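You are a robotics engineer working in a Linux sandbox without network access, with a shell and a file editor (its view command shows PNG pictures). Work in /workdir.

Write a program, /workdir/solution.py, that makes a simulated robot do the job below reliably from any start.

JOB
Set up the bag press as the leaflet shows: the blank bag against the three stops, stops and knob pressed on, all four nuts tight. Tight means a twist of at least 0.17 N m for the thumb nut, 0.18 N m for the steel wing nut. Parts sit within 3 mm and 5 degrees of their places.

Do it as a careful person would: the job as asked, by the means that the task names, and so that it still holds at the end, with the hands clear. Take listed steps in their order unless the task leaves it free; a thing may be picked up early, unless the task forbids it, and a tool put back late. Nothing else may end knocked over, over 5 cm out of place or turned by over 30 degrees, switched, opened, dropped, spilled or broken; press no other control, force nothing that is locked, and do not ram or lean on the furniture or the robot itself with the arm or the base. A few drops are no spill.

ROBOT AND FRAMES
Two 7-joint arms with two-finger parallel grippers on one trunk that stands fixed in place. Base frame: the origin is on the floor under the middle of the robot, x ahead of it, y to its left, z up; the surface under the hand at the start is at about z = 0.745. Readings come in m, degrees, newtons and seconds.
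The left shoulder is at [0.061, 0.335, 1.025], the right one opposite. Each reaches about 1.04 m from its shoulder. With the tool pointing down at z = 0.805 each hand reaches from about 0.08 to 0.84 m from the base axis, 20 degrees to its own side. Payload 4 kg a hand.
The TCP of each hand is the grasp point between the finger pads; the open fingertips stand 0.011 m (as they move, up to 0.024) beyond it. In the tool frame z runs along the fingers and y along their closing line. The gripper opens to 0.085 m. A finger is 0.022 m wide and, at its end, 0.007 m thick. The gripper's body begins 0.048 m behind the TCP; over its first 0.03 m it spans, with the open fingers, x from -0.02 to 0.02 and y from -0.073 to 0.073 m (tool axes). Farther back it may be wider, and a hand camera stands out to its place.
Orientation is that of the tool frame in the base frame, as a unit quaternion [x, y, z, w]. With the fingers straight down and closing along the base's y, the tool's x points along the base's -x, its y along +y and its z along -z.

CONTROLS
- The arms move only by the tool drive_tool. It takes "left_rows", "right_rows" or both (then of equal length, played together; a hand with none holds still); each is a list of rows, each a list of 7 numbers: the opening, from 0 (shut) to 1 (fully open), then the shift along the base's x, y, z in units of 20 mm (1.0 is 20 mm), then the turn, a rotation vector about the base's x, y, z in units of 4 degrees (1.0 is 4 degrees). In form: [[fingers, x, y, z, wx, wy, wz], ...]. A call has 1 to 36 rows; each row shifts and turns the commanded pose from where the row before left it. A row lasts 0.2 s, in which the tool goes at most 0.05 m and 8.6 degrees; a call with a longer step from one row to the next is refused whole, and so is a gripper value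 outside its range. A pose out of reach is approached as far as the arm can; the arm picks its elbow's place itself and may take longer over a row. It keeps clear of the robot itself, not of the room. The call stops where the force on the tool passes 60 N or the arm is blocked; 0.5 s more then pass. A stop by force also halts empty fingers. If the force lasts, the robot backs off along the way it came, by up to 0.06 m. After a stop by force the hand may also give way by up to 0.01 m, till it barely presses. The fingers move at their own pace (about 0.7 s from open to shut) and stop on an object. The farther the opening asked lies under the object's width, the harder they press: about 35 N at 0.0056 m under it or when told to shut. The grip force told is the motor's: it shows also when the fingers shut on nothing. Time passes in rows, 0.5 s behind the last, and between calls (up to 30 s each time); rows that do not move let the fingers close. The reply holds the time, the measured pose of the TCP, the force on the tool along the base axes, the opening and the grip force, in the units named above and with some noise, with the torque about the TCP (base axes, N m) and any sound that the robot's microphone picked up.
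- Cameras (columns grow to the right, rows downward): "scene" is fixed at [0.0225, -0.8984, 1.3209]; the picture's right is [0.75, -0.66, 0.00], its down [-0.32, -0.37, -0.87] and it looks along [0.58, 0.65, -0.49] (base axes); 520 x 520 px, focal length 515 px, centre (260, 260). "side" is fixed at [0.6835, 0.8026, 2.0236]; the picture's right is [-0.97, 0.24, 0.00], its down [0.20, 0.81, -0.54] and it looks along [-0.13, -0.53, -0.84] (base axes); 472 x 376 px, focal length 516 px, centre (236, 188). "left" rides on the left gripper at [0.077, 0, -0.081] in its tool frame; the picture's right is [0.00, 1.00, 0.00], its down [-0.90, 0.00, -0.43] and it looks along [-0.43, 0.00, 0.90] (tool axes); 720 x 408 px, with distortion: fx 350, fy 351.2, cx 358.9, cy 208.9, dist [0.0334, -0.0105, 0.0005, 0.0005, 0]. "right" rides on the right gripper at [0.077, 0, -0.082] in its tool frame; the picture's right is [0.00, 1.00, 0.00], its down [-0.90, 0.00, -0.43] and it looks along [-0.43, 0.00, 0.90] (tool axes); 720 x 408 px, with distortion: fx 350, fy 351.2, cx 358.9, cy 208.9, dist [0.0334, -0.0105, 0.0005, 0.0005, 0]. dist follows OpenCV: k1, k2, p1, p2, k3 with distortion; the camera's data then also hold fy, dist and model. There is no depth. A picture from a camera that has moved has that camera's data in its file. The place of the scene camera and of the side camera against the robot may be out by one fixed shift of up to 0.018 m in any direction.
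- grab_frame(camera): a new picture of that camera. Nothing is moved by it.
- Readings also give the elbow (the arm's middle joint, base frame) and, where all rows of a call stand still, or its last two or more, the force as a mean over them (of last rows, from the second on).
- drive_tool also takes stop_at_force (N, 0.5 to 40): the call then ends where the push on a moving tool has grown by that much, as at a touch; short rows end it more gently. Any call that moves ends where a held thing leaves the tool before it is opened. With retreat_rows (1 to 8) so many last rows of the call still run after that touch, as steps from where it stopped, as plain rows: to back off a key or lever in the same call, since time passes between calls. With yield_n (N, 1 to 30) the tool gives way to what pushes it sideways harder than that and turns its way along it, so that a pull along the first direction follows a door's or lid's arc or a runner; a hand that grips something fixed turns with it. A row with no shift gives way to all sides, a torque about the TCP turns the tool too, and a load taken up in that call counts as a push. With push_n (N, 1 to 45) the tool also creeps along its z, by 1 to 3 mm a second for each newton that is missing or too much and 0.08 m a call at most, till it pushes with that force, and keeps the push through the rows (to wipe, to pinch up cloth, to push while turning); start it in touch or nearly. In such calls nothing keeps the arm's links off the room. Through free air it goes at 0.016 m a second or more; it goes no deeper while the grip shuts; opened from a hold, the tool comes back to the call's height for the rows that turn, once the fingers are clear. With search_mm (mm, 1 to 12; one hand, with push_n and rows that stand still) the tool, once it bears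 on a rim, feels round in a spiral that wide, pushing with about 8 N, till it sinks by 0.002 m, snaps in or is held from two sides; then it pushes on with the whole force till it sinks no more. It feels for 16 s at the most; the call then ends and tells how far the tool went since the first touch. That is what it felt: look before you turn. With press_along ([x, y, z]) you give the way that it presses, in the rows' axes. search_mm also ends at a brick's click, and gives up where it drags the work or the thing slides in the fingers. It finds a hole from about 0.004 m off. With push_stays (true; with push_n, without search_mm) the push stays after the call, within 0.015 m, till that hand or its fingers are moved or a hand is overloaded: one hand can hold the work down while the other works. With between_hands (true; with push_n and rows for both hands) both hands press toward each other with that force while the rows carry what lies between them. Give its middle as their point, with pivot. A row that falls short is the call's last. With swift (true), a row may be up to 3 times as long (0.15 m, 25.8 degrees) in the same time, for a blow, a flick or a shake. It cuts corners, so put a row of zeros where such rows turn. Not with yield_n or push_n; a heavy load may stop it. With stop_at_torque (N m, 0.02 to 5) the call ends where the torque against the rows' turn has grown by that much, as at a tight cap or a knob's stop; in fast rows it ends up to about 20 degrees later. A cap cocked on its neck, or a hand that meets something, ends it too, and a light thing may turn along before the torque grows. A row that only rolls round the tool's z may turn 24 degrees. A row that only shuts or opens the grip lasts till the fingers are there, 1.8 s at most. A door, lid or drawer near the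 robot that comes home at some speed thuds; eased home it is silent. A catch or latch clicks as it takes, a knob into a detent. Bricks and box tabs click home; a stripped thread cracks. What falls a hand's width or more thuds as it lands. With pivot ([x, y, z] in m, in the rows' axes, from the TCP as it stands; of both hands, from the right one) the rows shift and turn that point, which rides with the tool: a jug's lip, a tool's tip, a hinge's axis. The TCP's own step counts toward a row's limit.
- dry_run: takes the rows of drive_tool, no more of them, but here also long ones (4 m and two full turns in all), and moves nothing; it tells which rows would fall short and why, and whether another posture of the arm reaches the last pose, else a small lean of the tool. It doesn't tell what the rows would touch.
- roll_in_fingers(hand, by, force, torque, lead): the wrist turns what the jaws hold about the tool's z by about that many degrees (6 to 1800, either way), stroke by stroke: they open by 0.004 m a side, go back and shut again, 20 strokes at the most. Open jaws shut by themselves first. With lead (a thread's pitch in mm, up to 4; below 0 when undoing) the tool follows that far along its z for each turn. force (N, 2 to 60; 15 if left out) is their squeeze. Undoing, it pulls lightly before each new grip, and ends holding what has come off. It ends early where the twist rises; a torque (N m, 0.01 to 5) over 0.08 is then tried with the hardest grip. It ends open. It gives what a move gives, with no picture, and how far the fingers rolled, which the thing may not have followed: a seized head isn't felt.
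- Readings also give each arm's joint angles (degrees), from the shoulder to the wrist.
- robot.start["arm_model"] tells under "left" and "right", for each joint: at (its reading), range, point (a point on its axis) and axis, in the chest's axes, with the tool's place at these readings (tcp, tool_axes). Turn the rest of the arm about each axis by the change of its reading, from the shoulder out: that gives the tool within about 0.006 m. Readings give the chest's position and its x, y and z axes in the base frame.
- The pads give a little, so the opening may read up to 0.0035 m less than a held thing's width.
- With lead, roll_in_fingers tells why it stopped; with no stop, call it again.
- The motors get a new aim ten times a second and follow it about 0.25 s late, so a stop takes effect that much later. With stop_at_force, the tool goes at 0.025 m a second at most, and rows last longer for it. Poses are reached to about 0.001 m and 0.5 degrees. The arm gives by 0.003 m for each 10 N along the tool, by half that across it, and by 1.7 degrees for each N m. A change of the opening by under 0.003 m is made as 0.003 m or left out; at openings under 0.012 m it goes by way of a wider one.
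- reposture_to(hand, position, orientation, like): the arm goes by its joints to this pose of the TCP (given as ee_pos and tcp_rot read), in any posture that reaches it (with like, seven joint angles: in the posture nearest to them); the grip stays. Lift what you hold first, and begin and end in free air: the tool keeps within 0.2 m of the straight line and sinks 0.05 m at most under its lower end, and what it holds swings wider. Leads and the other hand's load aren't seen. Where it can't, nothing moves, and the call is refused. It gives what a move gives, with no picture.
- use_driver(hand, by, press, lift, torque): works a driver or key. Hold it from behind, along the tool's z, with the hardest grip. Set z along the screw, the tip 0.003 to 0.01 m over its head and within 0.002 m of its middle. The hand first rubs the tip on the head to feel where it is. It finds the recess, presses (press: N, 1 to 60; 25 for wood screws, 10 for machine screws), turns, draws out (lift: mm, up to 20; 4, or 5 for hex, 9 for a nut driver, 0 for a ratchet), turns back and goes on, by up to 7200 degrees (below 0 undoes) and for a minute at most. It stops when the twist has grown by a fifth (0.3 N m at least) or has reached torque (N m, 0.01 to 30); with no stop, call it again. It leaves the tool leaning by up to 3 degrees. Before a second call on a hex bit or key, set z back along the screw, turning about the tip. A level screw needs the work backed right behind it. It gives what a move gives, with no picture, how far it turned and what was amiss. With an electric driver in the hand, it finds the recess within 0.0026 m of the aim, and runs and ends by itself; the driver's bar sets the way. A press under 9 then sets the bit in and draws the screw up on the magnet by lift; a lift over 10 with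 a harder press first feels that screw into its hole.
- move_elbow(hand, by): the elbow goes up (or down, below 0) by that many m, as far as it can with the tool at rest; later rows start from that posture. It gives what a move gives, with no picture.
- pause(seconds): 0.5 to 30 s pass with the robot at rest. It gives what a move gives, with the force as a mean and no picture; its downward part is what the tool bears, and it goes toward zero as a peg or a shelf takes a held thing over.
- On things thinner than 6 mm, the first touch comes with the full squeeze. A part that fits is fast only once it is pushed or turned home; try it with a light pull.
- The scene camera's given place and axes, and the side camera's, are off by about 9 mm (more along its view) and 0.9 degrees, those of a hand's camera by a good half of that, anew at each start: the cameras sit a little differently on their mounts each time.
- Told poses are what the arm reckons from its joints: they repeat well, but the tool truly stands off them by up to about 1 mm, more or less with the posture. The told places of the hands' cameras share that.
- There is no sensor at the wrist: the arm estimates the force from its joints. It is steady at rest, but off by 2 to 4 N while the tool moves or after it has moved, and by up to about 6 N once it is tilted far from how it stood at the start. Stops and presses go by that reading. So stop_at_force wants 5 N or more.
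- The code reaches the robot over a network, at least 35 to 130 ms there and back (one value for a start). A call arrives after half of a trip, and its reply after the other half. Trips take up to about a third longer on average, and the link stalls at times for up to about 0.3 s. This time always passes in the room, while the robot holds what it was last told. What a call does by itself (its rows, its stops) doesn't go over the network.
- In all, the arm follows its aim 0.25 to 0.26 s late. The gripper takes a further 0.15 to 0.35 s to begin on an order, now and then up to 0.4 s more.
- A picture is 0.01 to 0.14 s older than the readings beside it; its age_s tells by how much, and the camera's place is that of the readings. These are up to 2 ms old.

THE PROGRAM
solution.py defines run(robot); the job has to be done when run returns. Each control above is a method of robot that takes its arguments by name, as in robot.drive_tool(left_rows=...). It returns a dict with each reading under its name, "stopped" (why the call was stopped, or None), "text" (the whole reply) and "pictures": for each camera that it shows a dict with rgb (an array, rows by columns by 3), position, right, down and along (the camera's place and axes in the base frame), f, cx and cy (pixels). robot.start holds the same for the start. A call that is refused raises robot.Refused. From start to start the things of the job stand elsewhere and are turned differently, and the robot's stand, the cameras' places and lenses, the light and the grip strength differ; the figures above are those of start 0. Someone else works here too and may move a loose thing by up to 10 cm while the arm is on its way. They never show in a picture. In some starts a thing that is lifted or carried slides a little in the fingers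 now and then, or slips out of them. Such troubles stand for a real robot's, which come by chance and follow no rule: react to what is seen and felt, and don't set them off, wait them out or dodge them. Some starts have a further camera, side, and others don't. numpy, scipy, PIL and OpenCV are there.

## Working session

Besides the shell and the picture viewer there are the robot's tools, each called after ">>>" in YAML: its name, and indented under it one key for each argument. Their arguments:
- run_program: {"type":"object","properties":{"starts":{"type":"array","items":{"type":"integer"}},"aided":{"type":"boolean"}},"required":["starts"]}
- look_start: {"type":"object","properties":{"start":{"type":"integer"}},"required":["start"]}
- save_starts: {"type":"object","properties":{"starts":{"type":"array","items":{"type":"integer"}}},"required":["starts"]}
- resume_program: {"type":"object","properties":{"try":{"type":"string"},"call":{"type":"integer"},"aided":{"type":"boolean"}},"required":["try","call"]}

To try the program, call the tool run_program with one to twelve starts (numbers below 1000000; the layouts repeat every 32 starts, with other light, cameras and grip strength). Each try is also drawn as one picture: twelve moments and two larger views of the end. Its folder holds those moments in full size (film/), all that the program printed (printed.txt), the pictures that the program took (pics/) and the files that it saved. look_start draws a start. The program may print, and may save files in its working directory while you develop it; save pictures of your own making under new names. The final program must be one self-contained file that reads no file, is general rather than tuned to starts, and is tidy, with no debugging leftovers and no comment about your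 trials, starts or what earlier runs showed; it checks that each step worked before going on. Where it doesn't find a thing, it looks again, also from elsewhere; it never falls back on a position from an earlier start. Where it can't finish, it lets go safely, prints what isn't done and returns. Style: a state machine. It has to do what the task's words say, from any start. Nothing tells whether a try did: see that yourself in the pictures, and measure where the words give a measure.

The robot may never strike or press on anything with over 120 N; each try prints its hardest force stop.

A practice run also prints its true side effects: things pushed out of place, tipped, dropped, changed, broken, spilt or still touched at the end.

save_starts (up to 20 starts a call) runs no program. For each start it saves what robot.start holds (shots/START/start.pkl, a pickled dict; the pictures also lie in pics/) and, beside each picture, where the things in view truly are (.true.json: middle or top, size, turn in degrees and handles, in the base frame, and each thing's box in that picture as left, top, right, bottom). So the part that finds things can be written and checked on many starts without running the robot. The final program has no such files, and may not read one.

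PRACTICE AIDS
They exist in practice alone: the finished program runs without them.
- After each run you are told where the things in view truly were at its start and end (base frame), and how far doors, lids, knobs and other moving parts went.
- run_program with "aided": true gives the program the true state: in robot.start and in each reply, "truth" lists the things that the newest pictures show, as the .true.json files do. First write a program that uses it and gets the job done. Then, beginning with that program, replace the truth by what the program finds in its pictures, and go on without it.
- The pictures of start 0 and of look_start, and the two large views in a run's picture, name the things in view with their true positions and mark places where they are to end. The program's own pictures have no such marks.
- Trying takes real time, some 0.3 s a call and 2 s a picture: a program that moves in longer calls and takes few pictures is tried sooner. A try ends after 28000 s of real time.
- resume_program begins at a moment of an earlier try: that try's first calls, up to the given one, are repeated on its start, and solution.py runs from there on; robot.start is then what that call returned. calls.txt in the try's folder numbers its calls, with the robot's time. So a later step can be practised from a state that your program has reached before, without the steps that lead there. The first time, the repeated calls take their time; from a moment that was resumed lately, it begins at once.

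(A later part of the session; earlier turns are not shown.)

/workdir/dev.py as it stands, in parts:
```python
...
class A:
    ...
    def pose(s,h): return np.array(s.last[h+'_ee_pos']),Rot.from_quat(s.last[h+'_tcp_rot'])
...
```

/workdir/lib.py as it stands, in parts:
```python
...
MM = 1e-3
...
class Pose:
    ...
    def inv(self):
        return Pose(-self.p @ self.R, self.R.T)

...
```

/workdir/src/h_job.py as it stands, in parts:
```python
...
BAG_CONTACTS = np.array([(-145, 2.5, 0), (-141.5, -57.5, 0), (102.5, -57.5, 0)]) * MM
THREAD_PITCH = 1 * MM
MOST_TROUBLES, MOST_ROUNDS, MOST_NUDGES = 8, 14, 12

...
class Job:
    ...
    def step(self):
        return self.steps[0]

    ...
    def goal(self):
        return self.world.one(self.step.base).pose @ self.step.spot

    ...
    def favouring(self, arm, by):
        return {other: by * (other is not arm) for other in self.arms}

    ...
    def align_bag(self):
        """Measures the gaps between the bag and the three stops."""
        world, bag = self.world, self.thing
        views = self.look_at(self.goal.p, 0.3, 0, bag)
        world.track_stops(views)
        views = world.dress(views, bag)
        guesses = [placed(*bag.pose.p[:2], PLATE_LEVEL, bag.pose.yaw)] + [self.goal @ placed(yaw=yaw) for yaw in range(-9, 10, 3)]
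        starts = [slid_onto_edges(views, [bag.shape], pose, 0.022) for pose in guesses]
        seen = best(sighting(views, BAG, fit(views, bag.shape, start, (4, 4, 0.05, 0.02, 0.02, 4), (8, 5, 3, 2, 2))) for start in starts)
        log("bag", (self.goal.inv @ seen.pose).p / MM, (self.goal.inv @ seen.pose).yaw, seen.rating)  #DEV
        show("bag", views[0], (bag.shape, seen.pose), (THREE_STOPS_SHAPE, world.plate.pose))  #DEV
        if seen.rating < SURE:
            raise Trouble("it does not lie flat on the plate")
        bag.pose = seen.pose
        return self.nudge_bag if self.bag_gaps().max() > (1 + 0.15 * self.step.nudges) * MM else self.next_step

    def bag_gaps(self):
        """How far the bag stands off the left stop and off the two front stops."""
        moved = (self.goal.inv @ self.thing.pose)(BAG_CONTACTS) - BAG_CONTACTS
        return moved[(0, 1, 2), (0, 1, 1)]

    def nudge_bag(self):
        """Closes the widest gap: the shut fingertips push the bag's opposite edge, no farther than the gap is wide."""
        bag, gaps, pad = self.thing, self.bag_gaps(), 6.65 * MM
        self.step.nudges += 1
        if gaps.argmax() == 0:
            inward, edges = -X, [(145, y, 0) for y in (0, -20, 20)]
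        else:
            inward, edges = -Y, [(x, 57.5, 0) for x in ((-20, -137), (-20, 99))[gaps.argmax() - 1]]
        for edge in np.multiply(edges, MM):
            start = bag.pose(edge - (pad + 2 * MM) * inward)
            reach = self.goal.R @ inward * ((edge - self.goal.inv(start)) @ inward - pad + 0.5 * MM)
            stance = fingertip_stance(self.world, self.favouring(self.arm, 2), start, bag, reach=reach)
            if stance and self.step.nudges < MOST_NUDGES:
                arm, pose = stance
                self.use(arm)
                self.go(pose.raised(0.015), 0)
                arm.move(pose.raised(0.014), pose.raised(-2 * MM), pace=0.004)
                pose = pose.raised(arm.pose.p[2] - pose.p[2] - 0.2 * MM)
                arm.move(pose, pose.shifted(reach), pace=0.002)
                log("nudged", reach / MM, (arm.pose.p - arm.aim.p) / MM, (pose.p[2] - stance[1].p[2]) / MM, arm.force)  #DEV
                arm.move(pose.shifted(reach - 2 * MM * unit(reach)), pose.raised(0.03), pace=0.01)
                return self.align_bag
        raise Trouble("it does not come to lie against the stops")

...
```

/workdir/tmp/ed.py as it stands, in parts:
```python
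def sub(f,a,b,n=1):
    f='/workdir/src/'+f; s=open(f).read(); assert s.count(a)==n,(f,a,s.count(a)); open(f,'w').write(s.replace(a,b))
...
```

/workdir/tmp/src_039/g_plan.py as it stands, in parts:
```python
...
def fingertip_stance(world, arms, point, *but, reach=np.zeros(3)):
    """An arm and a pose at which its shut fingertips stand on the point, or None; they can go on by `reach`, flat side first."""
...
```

```bash
cd /workdir && cat src/g_plan.py
```

```text
# ---------------------------------------------------------------- planning ways and looks

SIGHT = np.array([-np.sin(np.radians(19)), 0, np.cos(np.radians(19))])


def route(world, arm, goal, load=None):
    """Waypoints from the arm's aim to the goal that keep the hand and its load clear of everything, or None."""
    hand = hand_boxes(max(arm.opening, arm.asked_opening), min(arm.opening, arm.asked_opening))

    def clearance(pose):
        if load is None:
            return world.clearance(hand, pose)
        return min(world.clearance(hand, pose, load), world.clearance(load.shape.boxes, pose @ load.in_hand, load))

    def above(pose, z, back):
        p = np.r_[pose.p[:2] + back * unit(arm.shoulder + 0.3 * X - pose.p)[:2], max(z, pose.p[2])]
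        return Pose(p, pose.R)

    start = arm.aim
    ends = [(end.p, clearance(end)) for end in (start, goal)]
    ways = [[goal]] + [[above(start, z, back), above(goal, z, back), goal]
                       for z in (0.84, 0.87, 0.91, 0.96, 1.02, 1.08) for back in (0, 0.06, 0.15)]
    for enough, way in itertools.product((min(0.018, 0.005 + 0.08 * distance(start, goal)), 0.005), ways):
        poses = [pose for pose, _ in arm.course(way, 0.015, 6)]
        spans = arm.posture(np.array([pose.p for pose in poses]), np.array([pose.R for pose in poses]))[0]
        if 0.25 < spans.min() and spans.max() < 0.73 and all(
                clearance(pose) >= min(enough, *(gap - MM + 0.2 * np.linalg.norm(pose.p - p) for p, gap in ends)) for pose in poses):
            return way
    return None


def viewpoint(world, arm, target, span, yaw=None, *but, along=Z):
    """A pose of the tool from which its camera sees the target, or None: about this far off, with this yaw, along this line."""
    options = []
    for new_yaw, tip, more in itertools.product(range(-180, 180, 15), (-20, -10, 0, 10, 20), (0, 0.04, 0.1)):
        for away in (0, 12, 24, 36):
            outward = np.cross(unit((target - arm.shoulder) * (1, 1, 0)), Z)
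            R = turn(outward, away) @ turn(Z, new_yaw) @ turn(Y, -tip) @ DOWN
            turned = abs(wrap(new_yaw - (arm.yaw if yaw is None else yaw))) / (150 if yaw is None else 20)
            options.append((target - R @ (CAMERA_PLACE + (span + more) * SIGHT), R, turned + abs(tip) / 30 + away / 15 + more / 0.04))
    p, R, cost = map(np.array, zip(*options))
    cost += arm.strain(p, R) + 5 * ramp(np.abs(R @ SIGHT @ along), 0.6, 0.25)
    around = target + box(-12, 12, -12, 12, 0, 5) * MM
    for i in np.argsort(cost)[:min(400, np.isfinite(cost).sum())]:
        pose = Pose(p[i], R[i])
        if world.clearance(hand_boxes(FULL_OPENING), pose, enough=0.03) >= 0.025 and not any(
                thing.shape.hides(thing.pose.inv(around), thing.pose.inv(pose(CAMERA_PLACE))).any()
                for thing in world.others(*but) if thing.shape.radius > 0.05 and thing.shape.gaps(thing.pose.inv([target]))[0] > 0.02):
            return pose
    return None


# ---------------------------------------------------------------- planning grasps

PLAY = 5 * MM
HOVER = 0.05
DEAREST_TRANSFER = 25
# Ways to open the fingers round a thing, the roomiest first: play on each side, shift along the closing line, and a cost.
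GAPES = [(PLAY, 0, 0), (3 * MM, 0, 0.7), (3.5 * MM, 2 * MM, 1.5), (3.5 * MM, -2 * MM, 1.5)]


def footing(kind, grasps, pose, level, easy_lean):
    """By grasp and by the thing's symmetry: what the tool's lean costs; infinite where the hand would meet this level."""
    p, R = grasps.at([pose @ same for same in kind.same])
    lean = np.degrees(np.arccos(np.clip(-R[..., 2, 2], -1, 1)))
    cost = np.where((lean < 2.6 * easy_lean) & (np.abs(R[..., 2, 1]) < 0.5), (lean / easy_lean) ** 2, np.inf)
    for width in np.unique(grasps.width):
        chosen = np.isfinite(cost) & (grasps.width == width)[:, None]
        heights = p[chosen][:, 2:] + R[chosen][:, 2] @ box_corners(hand_boxes(width + 2 * PLAY, width)).T - level
        cost[chosen] += np.where((heights[:, :48].min(1) > 1.4 * MM) & (heights[:, 48:].min(1) > 8 * MM), 0, np.inf)
    return cost


def way_out(tool):
    """The direction nearest to upward in which the fingers can leave what lies between them."""
    return unit(Z - tool.R[:, 1] * tool.R[2, 1])


def roomiest_gape(world, tool, width, *but):
    """How the fingers can open at this pose and leave it: (play, shift, cost), with an infinite cost if they cannot."""
    for play, shift, cost in GAPES:
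        boxes, pose = hand_boxes(width + 2 * play, width), tool.shifted(shift * tool.R[:, 1])
        body = world.clearance(boxes[6:], pose, *but) - 4 * MM
        if body < -2 * MM:
            break
        gap = min(body, world.clearance(boxes[:6], pose, *but))
        if gap > 0.7 * MM:
            gap = min(gap, *(world.clearance(boxes, pose.shifted(rise * way_out(pose)), *but) for rise in (0.012, 0.03)))
        if gap > 0.7 * MM:
            return play, shift, cost + ramp(gap, 4 * MM, MM)
    return 0.0, 0.0, np.inf


def steadiness(kind, resting):
    """How steadily the thing stands like this: the width of its foot against its height."""
    corners = resting(kind.shape.corners)
    foot = corners[corners[:, 2] < 0.3 * MM, :2]
    return min(np.ptp(foot @ turn(Z, yaw)[:2, 0]) for yaw in range(0, 180, 10)) / corners[:, 2].max()


class End:
    """One end of a transfer: what each grasp costs an arm with the thing at this pose."""

    def __init__(self, world, arm, thing, grasps, pose, cost, rise=HOVER):
        self.world, self.arm, self.thing, self.grasps = world, arm, thing, grasps
        self.poses = [pose @ same for same in thing.kind.same]
        self.cost, self.gapes = cost.copy(), {}
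        rows, columns = np.nonzero(np.isfinite(cost))
        rotations = np.array([pose.R for pose in self.poses])[columns]
        p = np.array([pose.p for pose in self.poses])[columns] + np.einsum("nij,nj->ni", rotations, grasps.p[rows])
        R = rotations @ grasps.R[rows]
        self.cost[rows, columns] += np.maximum(arm.strain(p, R), arm.strain(p + rise * Z, R))

    def best(self, grasp):
        """The thing's pose that suits the grasp best, with the fingers' play and shift there."""
        column = self.cost[grasp].argmin()
        return self.poses[column], *self.gapes[grasp, column]

    def check(self, grasp):
        """Charges the grasp for how near the hand comes to other things; tells whether that was known already."""
        column = self.cost[grasp].argmin()
        if (grasp, column) in self.gapes:
            return True
        tool = self.poses[column] @ self.grasps[grasp]
        *self.gapes[grasp, column], cost = roomiest_gape(self.world, tool, self.grasps.width[grasp], self.thing)
        self.cost[grasp, column] += cost
        return False


@dataclasses.dataclass
class Transfer:
    """How an arm takes a thing from one pose to another; `take` and `hold` are the tool's poses in the thing's frame."""
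    arm: Arm
    start: Pose
    goal: Pose
    take: Pose
    hold: Pose
    width: float
    first_opening: float
    last_opening: float
    cost: float
    final: bool = True
    rough: bool = False


def grasp_costs(start, goal):
    return start.grasps.cost + start.cost.min(1) + goal.cost.min(1)


def cheapest_transfer(start, goal, limit=np.inf):
    """The cheapest transfer between two ends of one arm, or None if there is none under the limit."""
    while True:
        total = grasp_costs(start, goal)
        grasp = total.argmin()
        if total[grasp] >= limit:
            return None
        if start.check(grasp) and goal.check(grasp):
            (first, play, shift), (last, last_play, last_shift) = start.best(grasp), goal.best(grasp)
            width = goal.grasps.width[grasp]
            return Transfer(start.arm, first, last, start.grasps[grasp] @ Pose(shift * Y), goal.grasps[grasp], width,
                            start.grasps.width[grasp] + 2 * play, width + 2 * (last_play - abs(last_shift)), total[grasp])


def turns_of(kind, resting, step):
    """The resting in all its distinct turns about the upright."""
    period = 360 // sum(angle_between(same.R @ resting.R[2], resting.R[2]) < 1 for same in kind.same)
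    return [placed(yaw=yaw) @ resting for yaw in range(0, period, step)]


def cheapest_between(starts, goals, limit):
    """The cheapest transfer by any arm between two poses of a thing, or None if there is none under the limit."""
    chosen = None
    for start, goal in zip(starts, goals):
        chosen = cheapest_transfer(start, goal, chosen.cost if chosen else limit) or chosen
    return chosen


def first_of_chain(stages, toll):
    """The first transfer of the cheapest chain from the first stage to the last, or None.

    Links count at their least possible cost till they are on the best chain; only then is the room for the hand checked.
    """
    costs = np.array([[end.cost.min(1) for end in stage] for stage in stages])
    grasps, known = stages[-1][0].grasps, {}
    links = np.array([(grasps.cost + cost + costs).min((1, 2)) for cost in costs])
    for _ in range(200):
        before = dijkstra(np.where(links < DEAREST_TRANSFER, links + toll, np.inf), indices=0, return_predecessors=True)[1]
        chain = [len(stages) - 1]
        while chain[0] > 0:
            chain.insert(0, before[chain[0]])
        if chain[0] < 0:
            return None
        a, b = next((link for link in itertools.pairwise(chain) if link not in known), (None, None))
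        if a is None:
            return dataclasses.replace(known[0, chain[1]], final=len(chain) == 2)
        transfer = cheapest_between(stages[a], stages[b], links[a, b] + 2)
        if transfer:
            known[a, b] = transfer
        links[a, b] = transfer.cost if transfer else links[a, b] + 2
        for i in (a, b):
            costs[i] = [end.cost.min(1) for end in stages[i]]
            links[i] = links[:, i] = np.maximum(links[i], (grasps.cost + costs[i] + costs).min((1, 2)))
    return None


def plan_transfer(world, arms, thing, goal, entry, toll):
    """The next transfer on the thing's cheapest way to the goal; every setting down on the way costs the toll."""
    kind = thing.kind
    start_footing = footing(kind, kind.takes, thing.pose, thing.pose(thing.shape.corners)[:, 2].min(), 30)
    goal_footing = footing(kind, kind.holds, goal, PLATE_LEVEL, 15)
    starts = [End(world, arm, thing, kind.takes, thing.pose, start_footing + bias) for arm, bias in arms.items()]
    goals = [End(world, arm, thing, kind.holds, goal, goal_footing, entry + 0.02) for arm in arms]
    direct = cheapest_between(starts, goals, DEAREST_TRANSFER if kind is BAG else toll + 1)
    if direct or kind is BAG:
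        return direct
    spots, stages = world.free_spots(thing, [thing.place, (0.5, 0)] + [arm.easy_spot for arm in arms]), []
    for resting in kind.restings:
        stand = footing(kind, kind.holds, resting, 0, 30) + 1.5 * ramp(steadiness(kind, resting), 0.3, 0.05)
        poses = [way.shifted(spot) for way in turns_of(kind, resting, 30) for spot in spots if np.isfinite(stand).any()]
        stages += [[End(world, arm, thing, kind.holds, pose, stand) for arm in arms] for pose in poses if world.has_room(thing, pose)]
    return first_of_chain([starts] + stages + [goals], toll)


def plan_moving_aside(world, arms, thing):
    """A transfer that sets the thing down on a free spot, lying as it does now; or None."""
    kind, resting, transfers = thing.kind, nearest_resting(thing.kind, thing.pose)[0], []
    start_footing = footing(kind, kind.takes, thing.pose, thing.pose(thing.shape.corners)[:, 2].min(), 30)
    stand = footing(kind, kind.holds, resting, 0, 30)
    for arm, bias in arms.items():
        start = End(world, arm, thing, kind.takes, thing.pose, start_footing + bias)
        spot = world.free_spots(thing, [arm.easy_spot], MAT_LEVEL)[0]
        transfers += [cheapest_transfer(start, End(world, arm, thing, kind.holds, way.shifted(spot), stand), 12)
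                      for way in turns_of(kind, resting, 30) if world.has_room(thing, way.shifted(spot))]
    return min((dataclasses.replace(transfer, final=False) for transfer in transfers if transfer), key=lambda it: it.cost, default=None)


def rough_grips(thing):
    """All level closing lines across the thing, whatever its faces, and across the bar's studs: (cost, the tool's pose, the width)."""
    points = thing.pose(thing.shape.points)
    for part in [points] + [thing.pose(stud * MM) for stud in BAR_PINS if thing.kind is BAR]:
        low, size = part.min(0), np.ptp(part, axis=0)
        for yaw, lean in itertools.product(range(0, 360, 15), (0, 15, -15, 20, -20, 30, -30, 45, -45)):
            R = turn(Z, yaw) @ turn(Y, lean) @ DOWN
            for share, ahead in itertools.product((0.15, 0.35, 0.5, 0.6, 0.72), (-12, -6, 0, 6, 12)):
                tips = low + size * (0.5, 0.5, share) + ahead * MM * unit(R[:, 0] * (1, 1, 0)) + 6 * MM * abs(R[2, 0]) * Z
                local = (points - tips) @ R
                across = local[(np.abs(local[:, 0]) < 11 * MM) & (local[:, 2] < -MM), 1]
                width = np.ptp(across) if len(across) > 5 else 0
                if 5 * MM < width < 0.07:
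                    tool = Pose(tips + R @ (0, across.min() + width / 2, -fingertip(width)), R)
                    yield abs(ahead) / 6 + 3 * share + abs(lean) / 30 + width / 0.02 + 2 * (part is not points), tool, width


def plan_rough_transfer(world, arms, thing):
    """For a thing that no proper grasp reaches: a transfer that carries it, as it lies, to a freer spot; or None."""
    grips, options, goals = list(rough_grips(thing)), [], {}
    p, R = np.reshape([tool.p for _, tool, _ in grips], (-1, 3)), np.reshape([tool.R for _, tool, _ in grips], (-1, 3, 3))
    foot = np.r_[thing.place[:2], thing.pose(thing.shape.corners)[:, 2].min()]
    for arm, bias in arms.items():
        strains = np.maximum(arm.strain(p, R), arm.strain(p + HOVER * Z, R))
        options += [(cost + bias + strain, arm, tool, width) for (cost, tool, width), strain in zip(grips, strains) if strain < np.inf]
        spot = world.free_spots(thing, [arm.easy_spot], PLATE_LEVEL if thing.kind is BAR else MAT_LEVEL)[0]
        ways = [thing.pose.turned(turn(Z, yaw), foot).shifted(spot - foot) for yaw in sorted(range(-120, 121, 15), key=abs)]
        goals[arm] = [way for way in ways if distance(way, thing.pose) > 0.05 and world.has_room(thing, way)]
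    for cost, arm, tool, width in sorted(options, key=lambda option: option[0]):
        if box_gaps(tool.inv(thing.pose(thing.shape.points)), hand_boxes(width + 2 * PLAY)).min() > 2 * MM:
            (play, shift, extra), hold = roomiest_gape(world, tool, width, thing), thing.pose.inv @ tool
            for goal in goals[arm] * bool(extra < np.inf):
                put = goal @ hold
                if arm.strain(put.p, put.R) < 2 and roomiest_gape(world, put, width, thing)[0] == PLAY:
                    return Transfer(arm, thing.pose, goal, hold @ Pose(shift * Y), hold, width, width + 2 * play, width + 2 * PLAY,
                                    cost + extra, False, True)
    return None


def plan_righting(world, arms, nut):
    """For a wing nut that lies flat: a transfer by its wing tips that stands it up so far that it drops onto its foot; or None.

    The fingers brush the ground with their corners; the lower a wing tip lies, the less they may lean.
    """
    tips = nut.pose(np.array([(-19.7, 0, 18), (19.7, 0, 18)]) * MM)
    width, floor = np.linalg.norm((tips[1] - tips[0])[:2]), world.ground(tips)[tips[:, 2].argmin()]
    across = unit((tips[1] - tips[0]) * (1, 1, 0))
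    ahead = np.cross(Z, across) * np.sign(np.cross(Z, across) @ nut.pose.R[:, 2])
    height, options = tips[:, 2].min() + 1.6 * MM - floor, []
    for arm, bias in arms.items():
        spots = world.free_spots(nut, [nut.place, arm.easy_spot], MAT_LEVEL)
        for lean, short, spot, yaw in itertools.product((6, 10, 14, 20, 26, 32), (0, 8, 16, 20, 24), spots, range(-150, 181, 30)):
            R = turn(Z, heading(ahead)) @ turn(Y, lean) @ DOWN
            tool = Pose(np.r_[tips.mean(0)[:2], floor - MM] + 3 * MM * ahead - R @ (11 * MM, 0, fingertip(width)), R)
            overlap, swing = (3 * MM * ahead - height * Z) @ R[:, 2], nut.pose.tilt - short
            goal = Pose(R=turn(Z, yaw) @ turn(np.cross(ahead, Z), swing) @ nut.pose.R)
            goal = goal.shifted(spot - goal(nut.shape.corners)[:, 2].min() * Z)
            put = goal @ nut.pose.inv @ tool
            options.append((bias + 12 * ramp(overlap, 4 * MM, 0) + (lean / 30) ** 2 + (short / 16) ** 2 + ((swing - lean) / 58) ** 4
                            + abs(yaw) / 180 + np.linalg.norm(spot - nut.place) / 0.3
                            + arm.strain(tool.p, tool.R) + arm.strain(put.p, put.R), arm, tool, goal))
    for cost, arm, tool, goal in sorted((option for option in options if option[0] < np.inf), key=lambda option: option[0])[:300]:
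        (play, shift, extra), hold = roomiest_gape(world, tool.raised(4 * MM), width, nut), nut.pose.inv @ tool
        if extra < np.inf and roomiest_gape(world, goal @ hold, width, nut)[0] == PLAY:
            return Transfer(arm, nut.pose, goal, hold @ Pose(shift * Y), hold, width, width + 2 * play, width + 2 * PLAY, cost + extra, False)
    return None


def plan_putting_aside(world, arm, thing):
    """A pose in which the arm can set down the thing as it now holds it, or None."""
    options = []
    hand = hand_boxes(arm.opening + 2 * PLAY, arm.opening)
    for spot, resting, same, yaw in itertools.product(world.free_spots(thing, [thing.place, arm.easy_spot]),
                                                      thing.kind.restings, thing.kind.same, range(0, 360, 30)):
        pose = placed(*spot, yaw) @ resting @ same
        tool = pose @ thing.in_hand.inv
        lean = angle_between(tool.R[:, 2], -Z)
        if lean < 70:
            options.append((lean / 20 + np.linalg.norm(spot - thing.place) / 0.2 + arm.strain(tool.p, tool.R), pose))
    for cost, pose in sorted(options, key=lambda option: option[0]):
        if np.isfinite(cost) and world.has_room(thing, pose) and world.clearance(hand, pose @ thing.in_hand.inv, thing) > 0.3 * MM:
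            return pose
    return None


# ---------------------------------------------------------------- planning presses and strokes

def fingertip_stance(world, arms, point, *but, reach=np.zeros(3)):
    """An arm and a pose at which its shut fingertips stand on the point, or None; they can go on by `reach`, flat side first."""
    options, yaws = [], heading(reach) + np.array([90, -90]) if reach.any() else range(0, 360, 15)
    for (arm, bias), yaw, lean in itertools.product(arms.items(), yaws, (0, 12, -12, 22, -22, 32, -32, 42, -42)):
        R = turn(Z, yaw) @ turn(Y, lean) @ DOWN
        corner = np.array([6.35 * MM * np.sign(-R[2, 0]) * (lean != 0), 0, fingertip(0) - 4.65 * MM])
        p = point + 4.65 * MM * Z - R @ corner
        strain = arm.strain(np.array([p, p + reach, p + 0.03 * Z]), np.array([R] * 3)).max()
        options.append((bias + strain + (lean / 22) ** 2 + abs(wrap(yaw - arm.yaw)) / 360, arm, Pose(p, R)))
    for cost, arm, pose in sorted(options, key=lambda option: option[0]):
        if np.isfinite(cost) and all(world.clearance(hand_boxes(0), pose.shifted(shift + 4 * MM * Z), *but) > 3 * MM
                                     for shift in (0 * reach, reach)):
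            return arm, pose
    return None


def hover_pose(world, arm, thing, tool, landmarks):
    """A pose near this one of the tool from which its camera sees most of the landmarks past the held thing."""
    ahead = unit(tool.R[:, 0] * (1, 1, 0))
    hand, options = hand_boxes(arm.opening), [(0.0, tool)]
    for (back, aside), rise in itertools.product(((0.05, 0), (0.03, 0), (0, 0), (0.02, 0.07), (0.02, -0.07), (-0.04, 0.05), (-0.04, -0.05)),
                                                 (0, 0.03, 0.07)):
        pose = tool.shifted(-back * ahead + aside * np.cross(Z, ahead) + rise * Z)
        held, eye = pose @ thing.in_hand, pose(CAMERA_PLACE)
        if arm.strain(pose.p, pose.R) < np.inf and min(world.clearance(hand, pose, thing), world.clearance(thing.shape.boxes, held, thing)) > 0.01:
            sight = pose.inv(landmarks) - CAMERA_PLACE
            shown = (np.abs(np.degrees(np.arctan2(-sight[:, 0], sight[:, 2])) - 25) < 27) & (np.abs(sight[:, 1]) < 0.9 * sight[:, 2])
            for shape, at in ((thing.shape, held), (finger_shape(round(arm.opening / MM)), pose)):
                shown &= ~shape.hides(at.inv(landmarks), at.inv(eye), 3 * MM)
            options.append(((shown * unit(eye - landmarks)[:, 2] / np.linalg.norm(sight, axis=1)).sum(), pose))
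    return max(options, key=lambda option: option[0])[1]


class Strokes:
    """The tool's poses round a nut, by their yaw; the lean either turns with the nut or stays toward the shoulder."""

    def __init__(self, world, arm, nut, height, opening, lean, carried):
        self.arm, self.lean, self.carried = arm, lean, carried
        self.tips, self.reach = nut.pose.p + height * Z, fingertip(0.022)
        self.outward = unit((nut.pose.p - arm.shoulder) * (1, 1, 0))
        yaws = heading(self.outward) + np.arange(-160, 161, 10)
        poses = [self.at(yaw) for yaw in yaws]
        free = [arm.strain(pose.p, pose.R) < 2.6 and arm.posture(pose.p + 0.035 * Z, pose.R)[0] < 0.7295 and abs(arm.winding(pose, yaw)) < 166
                and world.clearance(hand_boxes(opening), pose, nut) > 2 * MM for pose, yaw in zip(poses, yaws)]
        runs = [[yaw for _, yaw in run] for ok, run in itertools.groupby(zip(free, yaws), key=lambda pair: pair[0]) if ok]
        run = max(runs, key=len, default=[0])
        self.last, self.first = run[0], run[-1]

    def at(self, yaw, rise=0.0):
        if self.carried:
            R = turn(Z, yaw) @ turn(Y, self.lean) @ DOWN
        else:
            R = turn(np.cross(self.outward, Z), self.lean) @ turn(Z, yaw) @ DOWN
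        return Pose(self.tips + rise * Z - self.reach * R[:, 2], R)

    def sweep(self, start, end, rise, gently=False, **options):
        """Turns the tool from one yaw to another."""
        step = 8 if gently or self.carried and self.lean else 20
        yaws = np.linspace(start, end, 2 + int(abs(end - start) / step))
        self.arm.move(self.at(start, rise)) if distance(self.arm.aim, self.at(start, rise)) > 0.2 * MM else None
        return self.arm.move(*[self.at(yaw, rise) for yaw in yaws[1:]], swing=step + 0.3, **options)


def plan_strokes(world, arms, nut, height, opening, carried):
    """The widest and least leaning strokes that an arm can make round the nut, or None."""
    leans = (0, -10, -16, -22, -28, 22) if carried else (0, 4, 8, 12, 16)
    enough = 60 if carried else 230
    options = []
    for (arm, bias), lean in itertools.product(arms.items(), leans):
        strokes = Strokes(world, arm, nut, height, opening, lean, carried)
        if strokes.first - strokes.last >= enough:
            options.append((bias + abs(lean) / 6 + 300 / (strokes.first - strokes.last), strokes))
    return min(options, key=lambda option: option[0], default=(0, None))[1]
```

```bash
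cd /workdir && cat src/c_arm.py; cat build.py; cat exp/shove.py
```

```text
# ---------------------------------------------------------------- the arms

def tool_rotation(yaw, lean=(0, 0, 0)):
    """The tool pointing down with its camera toward the yaw, then leant by a level rotation vector."""
    return Rotation.from_rotvec(lean, degrees=True).as_matrix() @ turn(Z, yaw) @ DOWN


def yaw_and_lean(R):
    lean = unit(np.cross(-Z, R[:, 2])) * angle_between(-Z, R[:, 2])
    return heading(Rotation.from_rotvec(lean, degrees=True).inv().apply(R[:, 0])), lean


def distance(a, b):
    """One figure for how far two poses lie apart: a degree counts as a millimetre."""
    return np.linalg.norm(a.p - b.p) + np.linalg.norm(rotation_vector(a.R @ b.R.T)) * MM


class Arm:
    """One arm with its gripper and its camera."""

    def __init__(self, robot, side):
        self.robot, self.side = robot, side
        self.outward = -Y if side == "right" else Y
        self.shoulder = SHOULDER * (1, self.outward[1], 1)
        self.easy_spot = 0.75 * self.shoulder + 0.45 * X
        self.news = ""
        self.read(robot.start)
        self.aim, self.yaw = self.pose, yaw_and_lean(self.pose.R)[0]
        self.asked_opening = self.opening
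        self.told_camera = self.pose.inv @ View(robot.start["pictures"][side]).told
        self.mount, self.grey = Pose(), np.ones(3)
        self.missed = []

    def read(self, reply):
        def value(name):
            return np.array(reply[f"{self.side}_{name}"], float)

        self.reply = reply
        self.news += reply.get("text") or ""
        self.pose = Pose(value("ee_pos"), Rotation.from_quat(value("tcp_rot")).as_matrix())
        self.opening, self.force, self.torque = float(value("opening")), value("contact_force"), value("ft_torque")
        self.elbow = value("elbow")

    def posture(self, p, R):
        """With the elbow upright: the wrist's distance from the shoulder, and its twist, bend and winding."""
        def signed(a, b, about):
            return np.degrees(np.arctan2((np.cross(a, b) * about).sum(-1), (a * b).sum(-1)))

        along = R[..., 2]
        reach = p - WRIST_BEHIND * along - self.shoulder
        span = np.linalg.norm(reach, axis=-1, keepdims=True)
        elbow_axis = unit(np.cross(Z, reach))
        cosine = np.clip((span ** 2 + FOREARM ** 2 - UPPER_ARM ** 2) / (2 * span * FOREARM), -1, 1)
        forearm = (cosine * reach - np.sqrt(1 - cosine ** 2) * np.cross(reach, elbow_axis)) / span
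        hinge = unit(np.cross(forearm, along))
        return span[..., 0], signed(elbow_axis, hinge, forearm), signed(forearm, along, hinge), signed(hinge, -R[..., 1], -along)

    def strain(self, p, R):
        """How awkward these poses are for the arm: 0 where it is at ease, infinite out of its reach."""
        span, twist, bend, wind = self.posture(p, R)
        strain = (ramp(span, 0.7, 0.726) + ramp(span, 0.3, 0.255) + 2 * ramp(bend, 22, 8) + ramp(bend, 100, 112)
                  + ramp(np.abs(twist), 60, 115) + 0.3 * ramp(np.abs(wind), 90, 155) + 2 * ramp(np.abs(wind), 155, 180))
        for pose in self.missed:
            strain = strain + 8 * (np.linalg.norm(p - pose.p, axis=-1) < 0.06) * ((R * pose.R).sum((-2, -1)) > 2.7)
        apart = np.linalg.norm((p - WRIST_BEHIND * R[..., 2] - self.shoulder * (1, -1, 1))[..., :2], axis=-1)
        return np.where((span > 0.255) & (span < 0.726) & (bend < 112) & (np.abs(twist) < 115) & (apart > 0.21), strain, np.inf)

    def winding(self, pose, yaw):
        """How far the wrist is wound at this pose with this unwrapped yaw."""
        plain = yaw - heading(pose.p - WRIST_BEHIND * pose.R[:, 2] - self.shoulder)
        return plain + np.clip(wrap(self.posture(pose.p, pose.R)[3] - plain), -60, 60)

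    def course(self, waypoints, pace=0.045, swing=8.0):
        """Poses from the aim through the waypoints, a row apart, each with its unwrapped yaw."""
        here, yaw = self.aim, self.yaw
        steps = []
        for there in waypoints:
            lean = yaw_and_lean(here.R)[1]
            new_yaw, new_lean = yaw_and_lean(there.R)
            new_yaw = yaw + wrap(new_yaw - yaw)
            if np.linalg.norm(there.p - here.p) > 0.1 or abs(new_yaw - yaw) > 20:
                new_yaw -= 360 * round(self.winding(there, new_yaw) / 360)
            sweep = abs(new_yaw - yaw) + np.linalg.norm(new_lean - lean)
            count = int(np.ceil(max(np.linalg.norm(there.p - here.p) / pace, sweep / swing, 1e-6)))
            for s in np.arange(1, count + 1) / count:
                part_yaw = yaw + s * (new_yaw - yaw)
                steps.append((Pose(here.p + s * (there.p - here.p), tool_rotation(part_yaw, lean + s * (new_lean - lean))), part_yaw))
            here, yaw = there, new_yaw
        return steps

    def rows(self, poses):
        return [[float(np.clip(self.asked_opening / FULL_OPENING, 0, 1)), *((b.p - a.p) / 0.02).tolist(),
                 *(rotation_vector(b.R @ a.R.T) / 4).tolist()] for a, b in zip([self.aim] + poses, poses)]

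    def drive(self, rows, **options):
        self.read(self.robot.drive_tool(**{f"{self.side}_rows": rows}, **options))
        return self.reply["stopped"]

    def take_pose_as_aim(self):
        """After a call that ended elsewhere than planned: the last joint tells which way the wrist is wound."""
        self.aim, self.yaw = self.pose, yaw_and_lean(self.pose.R)[0]
        wound = -self.outward[1] * self.reply[f"{self.side}_joint angles"][6]
        self.yaw += 360 * round((wound - self.winding(self.pose, self.yaw)) / 360)

    def move(self, *waypoints, opening=None, pace=0.045, swing=8.0, **options):
        """Goes through the waypoints; tells whether nothing stopped it.  The aim follows the robot's commanded pose."""
        if opening is not None:
            self.asked_opening = opening
        steps = self.course(waypoints, pace, swing)
        for first in range(0, len(steps), 36):
            poses = [pose for pose, _ in steps[first:first + 36]]
            stopped = self.drive(self.rows(poses), **options)
            if stopped and "row's line" in stopped and "stop_at_force" in options:
                along = unit(poses[-1].p - ([self.aim] + poses)[-2].p)
                self.aim = poses[-1].shifted(along * (along @ (self.pose.p - poses[-1].p)))
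                return False
            if stopped or "now the measured one" in self.reply["text"]:
                self.take_pose_as_aim()
                return False
            self.aim, self.yaw = steps[first + len(poses) - 1]
        log_miss(self)  #DEV
        return True

    def trim(self):
        """In free air, takes up half of what the aim and the measured pose have drifted apart."""
        half_turn = Rotation.from_rotvec(rotation_vector(self.pose.R @ self.aim.R.T) / 2, degrees=True).as_matrix()
        self.aim = Pose((self.aim.p + self.pose.p) / 2, half_turn @ self.aim.R)

    def set_opening(self, opening):
        self.asked_opening = opening
        if self.drive(self.rows([self.aim])) and "now the measured one" in self.reply["text"]:
            self.take_pose_as_aim()

    def let_go(self, opening):
        """Opens the fingers; tells the twist about the upright that they bore till then."""
        twist = self.torque[2]
        self.set_opening(opening)
        return twist - self.torque[2]

    def feel_down(self, force):
        """Presses down, feels round in a spiral where it bears on a rim, and eases off a push that stays."""
        self.drive(self.rows([self.aim] * 2), push_n=force, search_mm=4, press_along=[0, 0, -1])
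        self.take_pose_as_aim()
        if not self.reply["stopped"] and np.linalg.norm(self.force) > 5:
            self.aim = self.pose.shifted(-GIVE_PER_NEWTON * self.force)
            self.move(self.pose, pace=0.004)

    def raise_elbow(self):
        """Brings the elbow back upright if it has swung aside."""
        reach = self.pose.p - WRIST_BEHIND * self.pose.R[:, 2] - self.shoulder
        along = unit(reach)
        bulge = self.elbow - self.shoulder - along * (along @ (self.elbow - self.shoulder))
        upright = unit(Z - along * along[2]) * np.linalg.norm(bulge)
        if angle_between(bulge, upright) > 25 and upright[2] - bulge[2] > 0.012:
            self.read(self.robot.move_elbow(hand=self.side, by=float(upright[2] - bulge[2])))
            self.take_pose_as_aim()

    def unwind(self):
        """From free air, goes by its joints to an easy posture high over the bench."""
        home = Pose(self.shoulder + (0.36, 0, 0.09), DOWN)
        self.read(self.robot.reposture_to(hand=self.side, position=home.p.tolist(), like=[0, 15, 0, 85, 0, 80, 0],
                                          orientation=Rotation.from_matrix(home.R).as_quat().tolist()))
        self.aim, self.yaw = home, 0.0

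    def picture(self):
        """A picture is older than the camera's place that comes with it, so the arm is given time to come to rest."""
        time.sleep(0.3)
        return self.robot.grab_frame(camera=self.side)["pictures"][self.side]

    def view(self, picture, opening=None):
        view = View(picture, self.mount, self.grey)
        view.hand = view.told @ self.told_camera.inv
        view.blockers = [(finger_shape(round((opening or self.opening) / MM)), view.hand, 0.6 * MM)]
        return view

    def look(self):
        return self.view(self.picture())
"""build.py            -> lib.py and final solution.py (no #DEV lines)
   build.py dev [extra.py] -> solution.py with logging and checkpoints"""
import glob,sys
s=''.join(open(f).read() for f in sorted(glob.glob('/workdir/src/*.py')))
clean=''.join(l for l in s.splitlines(True) if not l.rstrip().endswith('#DEV'))
open('/workdir/lib.py','w').write(clean)
if len(sys.argv)>1:
    s+='\n\n'+open('/workdir/exp/devwrap.py').read()
    for f in sys.argv[2:]: s+='\n\n'+open(f).read()
    open('/workdir/solution.py','w').write(s)
else: open('/workdir/solution.py','w').write(clean)
def HOOK(job):
    rng=np.random.default_rng(int(abs(job.arms[0].pose.p[0])*1e4)); f0=Job.recheck_bag
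    def recheck_bag(self):
        if not self.steps:
            bag=self.world.one(BAG); R=bag.pose.R
            for edge,way,far in (((-145,35,0),X,rng.uniform(3,12)),((146,-57.5,0),Y,rng.uniform(3,18))):
                start=bag.pose(np.multiply(edge,MM)-9*MM*way); reach=R@way*(far+2.4)*MM
                st=fingertip_stance(self.world,self.favouring(self.arm,2),start,bag,reach=reach)
                log('SHOVE',edge,far,bool(st))
                if st:
                    arm,pose=st; self.use(arm); self.go(pose.raised(0.015),0); arm.move(pose.raised(0.014),pose.raised(-2*MM),pace=0.004)
                    pose=pose.raised(arm.pose.p[2]-pose.p[2]-0.2*MM); arm.move(pose,pose.shifted(reach),pace=0.002)
                    arm.move(pose.shifted(reach-2*MM*unit(reach)),pose.raised(0.03),pace=0.01)
        return f0(self)
    Job.recheck_bag=recheck_bag
```

```bash
cd /workdir && cat tmp/ed.py && cp -r src tmp/src_041 && cat > tmp/e1.py <<'EOF'
from ed import *
f='../src/h_job.py'
sub(f,'''THREAD_PITCH = 1 * MM
''','''# Pushes on the bag: the contact that each closes, its way, its spot on the opposite edge, and how far past the goal it aims (mm).
BAG_PUSHES = [(0, -X, (145, 0, 0), 2.5), (0, -X, (145, -20, 0), 2.5), (0, -X, (145, 20, 0), 1),
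              (1, -Y, (-20, 57.5, 0), 2.5), (1, -Y, (-137, 57.5, 0), 2.5),
              (2, -Y, (-20, 57.5, 0), 2.5), (2, -Y, (99, 57.5, 0), 2.5), (2, -Y, (135, 57.5, 0), 0)]
THREAD_PITCH = 1 * MM
''')
sub(f,'''> (1 + 0.15 * self.step.nudges) * MM''','''> (0.3 + 0.15 * self.step.nudges) * MM''')
sub(f,'''        """Closes the widest gap: the shut fingertips push the bag's opposite edge, no farther than the gap is wide."""
        bag, gaps, pad = self.thing, self.bag_gaps(), 6.65 * MM
        self.step.nudges += 1
        if gaps.argmax() == 0:
            inward, edges = -X, [(145, y, 0) for y in (0, -20, 20)]
        else:
            inward, edges = -Y, [(x, 57.5, 0) for x in ((-20, -137), (-20, 99))[gaps.argmax() - 1]]
        for edge in np.multiply(edges, MM):
            start = bag.pose(edge - (pad + 2 * MM) * inward)
            reach = self.goal.R @ inward * ((edge - self.goal.inv(start)) @ inward - pad + 0.5 * MM)
            stance = fingertip_stance(self.world, self.favouring(self.arm, 2), start, bag, reach=reach)
            if stance and self.step.nudges < MOST_NUDGES:
''','''        """Closes the widest gap that a hand gets at: the shut fingertips push the bag's opposite edge, till it bears lightly."""
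        bag, gaps, pad = self.thing, self.bag_gaps(), 6.65 * MM
        self.step.nudges += 1
        for contact, inward, spot, past in sorted(BAG_PUSHES, key=lambda push: -gaps[push[0]]):
            edge = np.multiply(spot, MM)
            start = bag.pose(edge - (pad + 2 * MM) * inward)
            reach = self.goal.R @ inward * ((edge - self.goal.inv(start)) @ inward - pad + past * MM)
            stance = gaps[contact] > 0 and fingertip_stance(self.world, self.favouring(self.arm, 2), start, bag, reach=reach)
            if stance and self.step.nudges < MOST_NUDGES:
''')
f='../src/g_plan.py'
sub(f,'''            for share, ahead in itertools.product((0.15, 0.35, 0.5, 0.6, 0.72), (-12, -6, 0, 6, 12)):
''','''            for share, ahead in itertools.product((0.15, 0.35, 0.5, 0.6, 0.72)[:5 if part is points else 3], (-12, -6, 0, 6, 12)):
''')
EOF
cd tmp && python3 e1.py && cd .. && grep -n "BAR_PINS" src/*.py && echo '{"real":4800,"troubles":14}' > tmp/conf.json && python3 build.py dev && cat exp/devwrap.py
```

```text
def sub(f,a,b,n=1):
    f='/workdir/src/'+f; s=open(f).read(); assert s.count(a)==n,(f,a,s.count(a)); open(f,'w').write(s.replace(a,b))
def between(f,a,b,new):
    f='/workdir/src/'+f; s=open(f).read(); assert s.count(a)==1,(f,a,s.count(a)); i=s.index(a); j=s.index(b,i+1) if b else len(s); open(f,'w').write(s[:i]+new+s[j:])
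src/b_shapes.py:34:BAR_PINS = [pin(x, y, 2.8, 44, 22, 0.8) for x, y in BAR_STUDS]
src/b_shapes.py:50:                   box(101, 105, -20, 0, 3, 12), lathe([(3, -129), (3, 129)], (8.3, 13.8), 16, (1, 2, 0))] + BAR_PINS, step=2.5)
src/g_plan.py:242:    for part in [points] + [thing.pose(stud * MM) for stud in BAR_PINS if thing.kind is BAR]:
src/h_job.py:12:PINS_OF = {PLATE: PLATE_PINS, BAR: BAR_PINS, SCREEN: SCREEN_PINS}
import pickle,os,sys,json,time,io,traceback
_log=open('log.txt','w'); _S={'n':0,'t':0.0,'pic':0,'t0':time.time()}
def _f(x):
    if isinstance(x,np.ndarray): return '['+' '.join(_f(float(v)) for v in x.ravel())+']'
    if isinstance(x,(float,np.floating)): return f'{x:.1f}' if abs(x)>=2 else f'{x:.3f}'.rstrip('0').rstrip('.') or '0'
    if isinstance(x,(tuple,list)): return '('+' '.join(_f(v) for v in x)+')'
    return str(x).replace('\n',' / ').replace('; the commanded pose is now the measured one','').replace('it sank and bears again, or is held from two sides','sank')
def log(*a): _log.write('   '+' '.join(_f(x) for x in a)+'\n'); _log.flush()
def log_miss(arm):
    if distance(arm.aim,arm.pose)>3.5*MM:
        t=arm.reply['text']; log('MISS',(arm.pose.p-arm.aim.p)/MM,rotation_vector(arm.pose.R@arm.aim.R.T),arm.force,t[t.index('chest axes'):].partition('\n')[2][:300])
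def log_world(w):
    for t in w.things: log('  ',t.kind.name,w.plate.pose.inv(t.place)/MM,t.pose.yaw,t.pose.tilt,t.rating)
    log('plate',w.plate.pose.p,w.plate.pose.yaw,'hunches',[(r,k[0].tone,w.plate.pose.inv(p)[:2]/MM) for r,k,p in w.hunches])
def log_transfer(t):
    a,b=t.start@t.take,t.goal@t.hold
    log('transfer',t.arm.side,'final' if t.final else 'ROUGH' if t.rough else 'STAGE',t.cost,'w',t.width/MM,'pick',a.p,*yaw_and_lean(a.R),'put',b.p,*yaw_and_lean(b.R))
def show(tag,view,*pairs):
    uv=view.project(pairs[0][1](pairs[0][0].corners)); lo=np.maximum(uv.min(0)-40,0).astype(int); hi=np.minimum(uv.max(0)+40,view.size).astype(int)
    if (hi<=lo+2).any(): lo,hi=np.zeros(2,int),view.size
    s=400/max(hi-lo); im=cv2.resize(np.ascontiguousarray(view.rgb[lo[1]:hi[1],lo[0]:hi[0],::-1]),None,fx=s,fy=s,interpolation=cv2.INTER_CUBIC)
    for sh,po in pairs:
        for p in shown_edges(view,sh,po)[2]: cv2.circle(im,tuple(np.round(((p-lo+0.5)*s-0.5)*8).astype(int)),8,(255,0,255),-1,cv2.LINE_AA,3)
    _S['pic']+=1; cv2.imwrite(f"v{_S['pic']:03d}_{tag}.jpg",im); log('pic',_S['pic'])if 0 else None
def snap(tag,arm):
    for cam in ('scene',arm.side):
        _S['pic']+=1; cv2.imwrite(f"v{_S['pic']:03d}_{tag}_{cam}.jpg",arm.robot.grab_frame(camera=cam)['pictures'][cam]['rgb'][:,:,::-1])
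class _Counting:
    def __init__(s,r): s._r=r; s.start=r.start; s.Refused=r.Refused
    def __getattr__(s,name):
        def call(**kw):
            try: reply=getattr(s._r,name)(**kw)
            except s.Refused as e: log('REFUSED',name,str(e)[:300]); raise
            _S['n']+=1; _S['t']=reply.get('t',_S['t']); text=reply.get('text') or ''
            if name in('move_elbow','reposture_to'): log(name,kw.get('by'))
            if not reply.get('stopped') and ('measured one' in text or 'push_n' in kw): log('TEXT',[l for l in text.split('\n') if not l.startswith(('left','right','chest','t:'))])
            if 'heard' in text: log('HEARD',text[text.index('heard'):].split('\n')[0])
            if reply.get('stopped') and not ({'stop_at_force','push_n','stop_at_torque'}&set(kw) and 'limit' not in reply['stopped'] and 'left' not in reply['stopped'][30:]): log('STOPPED',reply['stopped'][:250])
            return reply
        return call
_KINDS={k.name:k for k in list(globals().values()) if isinstance(k,Kind)}
_CLS={c.__name__:c for c in (Pose,Thing,World,Arm,Step,Transfer)}
def _pack(o,memo):
    if isinstance(o,Kind): return ('@kind',o.name)
    if isinstance(o,(Shape,_Counting)): return None
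    if type(o).__name__ in _CLS:
        if id(o) not in memo: memo[id(o)]={'@cls':type(o).__name__}; memo[id(o)].update({k:_pack(v,memo) for k,v in vars(o).items() if k not in('reply','pins')})
        return memo[id(o)]
    if isinstance(o,(list,tuple)): return type(o)(_pack(v,memo) for v in o)
    return o
def _unpack(o,memo):
    if isinstance(o,tuple) and o and isinstance(o[0],str) and o[0]=='@kind': return _KINDS[o[1]]
    if isinstance(o,dict) and '@cls' in o:
        if id(o) not in memo:
            x=memo[id(o)]=object.__new__(_CLS[o['@cls']]); vars(x).update({k:_unpack(v,memo) for k,v in o.items() if k!='@cls'})
            if isinstance(x,Thing): x.shape=x.kind.shape
        return memo[id(o)]
    if isinstance(o,(list,tuple)): return type(o)(_unpack(v,memo) for v in o)
    return o
def _wrap(name,f):
    def state(self):
        if name in('choose','fasten','carry','seat','check','align_bag'):
            memo={}; pickle.dump((name,{k:_pack(v,memo) for k,v in vars(self).items()}),open(f"ck_{_S['n']:04d}.pkl",'wb'))
        _log.write(f"{name} {self.steps[0].kind.name if self.steps else ''} #{_S['n']} t{_S['t']:.0f} v{_S['pic']+1} {self.arm.side if self.arm else ''}\n"); _log.flush()
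        if name=='choose' and len(self.steps)<=CONF.get('until',-1): return None
        if time.time()-_S['t0']>CONF.get('real',3600): log('OUT OF TIME'); return None
        try: return f(self)
        except Trouble as e:
            log('TROUBLE',e); _S['troubles']=_S.get('troubles',0)+1
            if _S['troubles']>=CONF.get('troubles',99): return None
            raise
    return state
for _n in 'find_plate survey choose follow_hunch search search_nearby inspect plan sight_bar grasp carry set_down seat lay_bag fasten press screw_thumb_nut screw_wing_nut align_bag nudge_bag check recheck_bag track_plate recover give_up finish'.split():
    setattr(Job,_n,_wrap(_n,getattr(Job,_n)))
CONF=json.load(open('/workdir/tmp/conf.json')); HOOK=None
def run(robot):
    r=_Counting(robot); t0=time.time()
    if robot.start['t']>1 and CONF.get('resume'):
        found=[]
        for ck in CONF['resume']:
            name,d=pickle.load(open(ck,'rb'))
            found.append((sum(np.linalg.norm(a['pose']['p']-np.array(robot.start[a['side']+'_ee_pos'])) for a in d['arms']) if 'left_ee_pos' in robot.start else 0,ck,name,d))
        _,ck,name,d=min(found,key=lambda f:f[0]); memo={}
        job=object.__new__(Job); vars(job).update({k:_unpack(v,memo) for k,v in d.items()}); job.robot=r; _S['n']=int(ck[-8:-4]); log('resumed',ck)
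        for a in job.arms: a.robot=r; a.reply=robot.start
        if 'left_ee_pos' not in robot.start:
            rep=r.pause(seconds=.5)
            for a in job.arms: a.read(rep)
        fresh=leaflet_steps(); fresh=fresh[len(fresh)-len(job.steps):]
        job.steps=fresh if not CONF.get('keep_steps') else job.steps
        first=getattr(job,CONF.get('state') or name)
    else: job=Job(r); first=job.find_plate
    if CONF.get('only'): job.steps=[s for s in job.steps if s.kind.name in CONF['only']]
    try:
        if HOOK: first=HOOK(job) or first
        if first!='end': job.run(first)
    except Exception: log(traceback.format_exc()); raise
    finally: print('left',len(job.steps),'t',round(_S['t']),'real',round(time.time()-t0),'calls',_S['n'])
```

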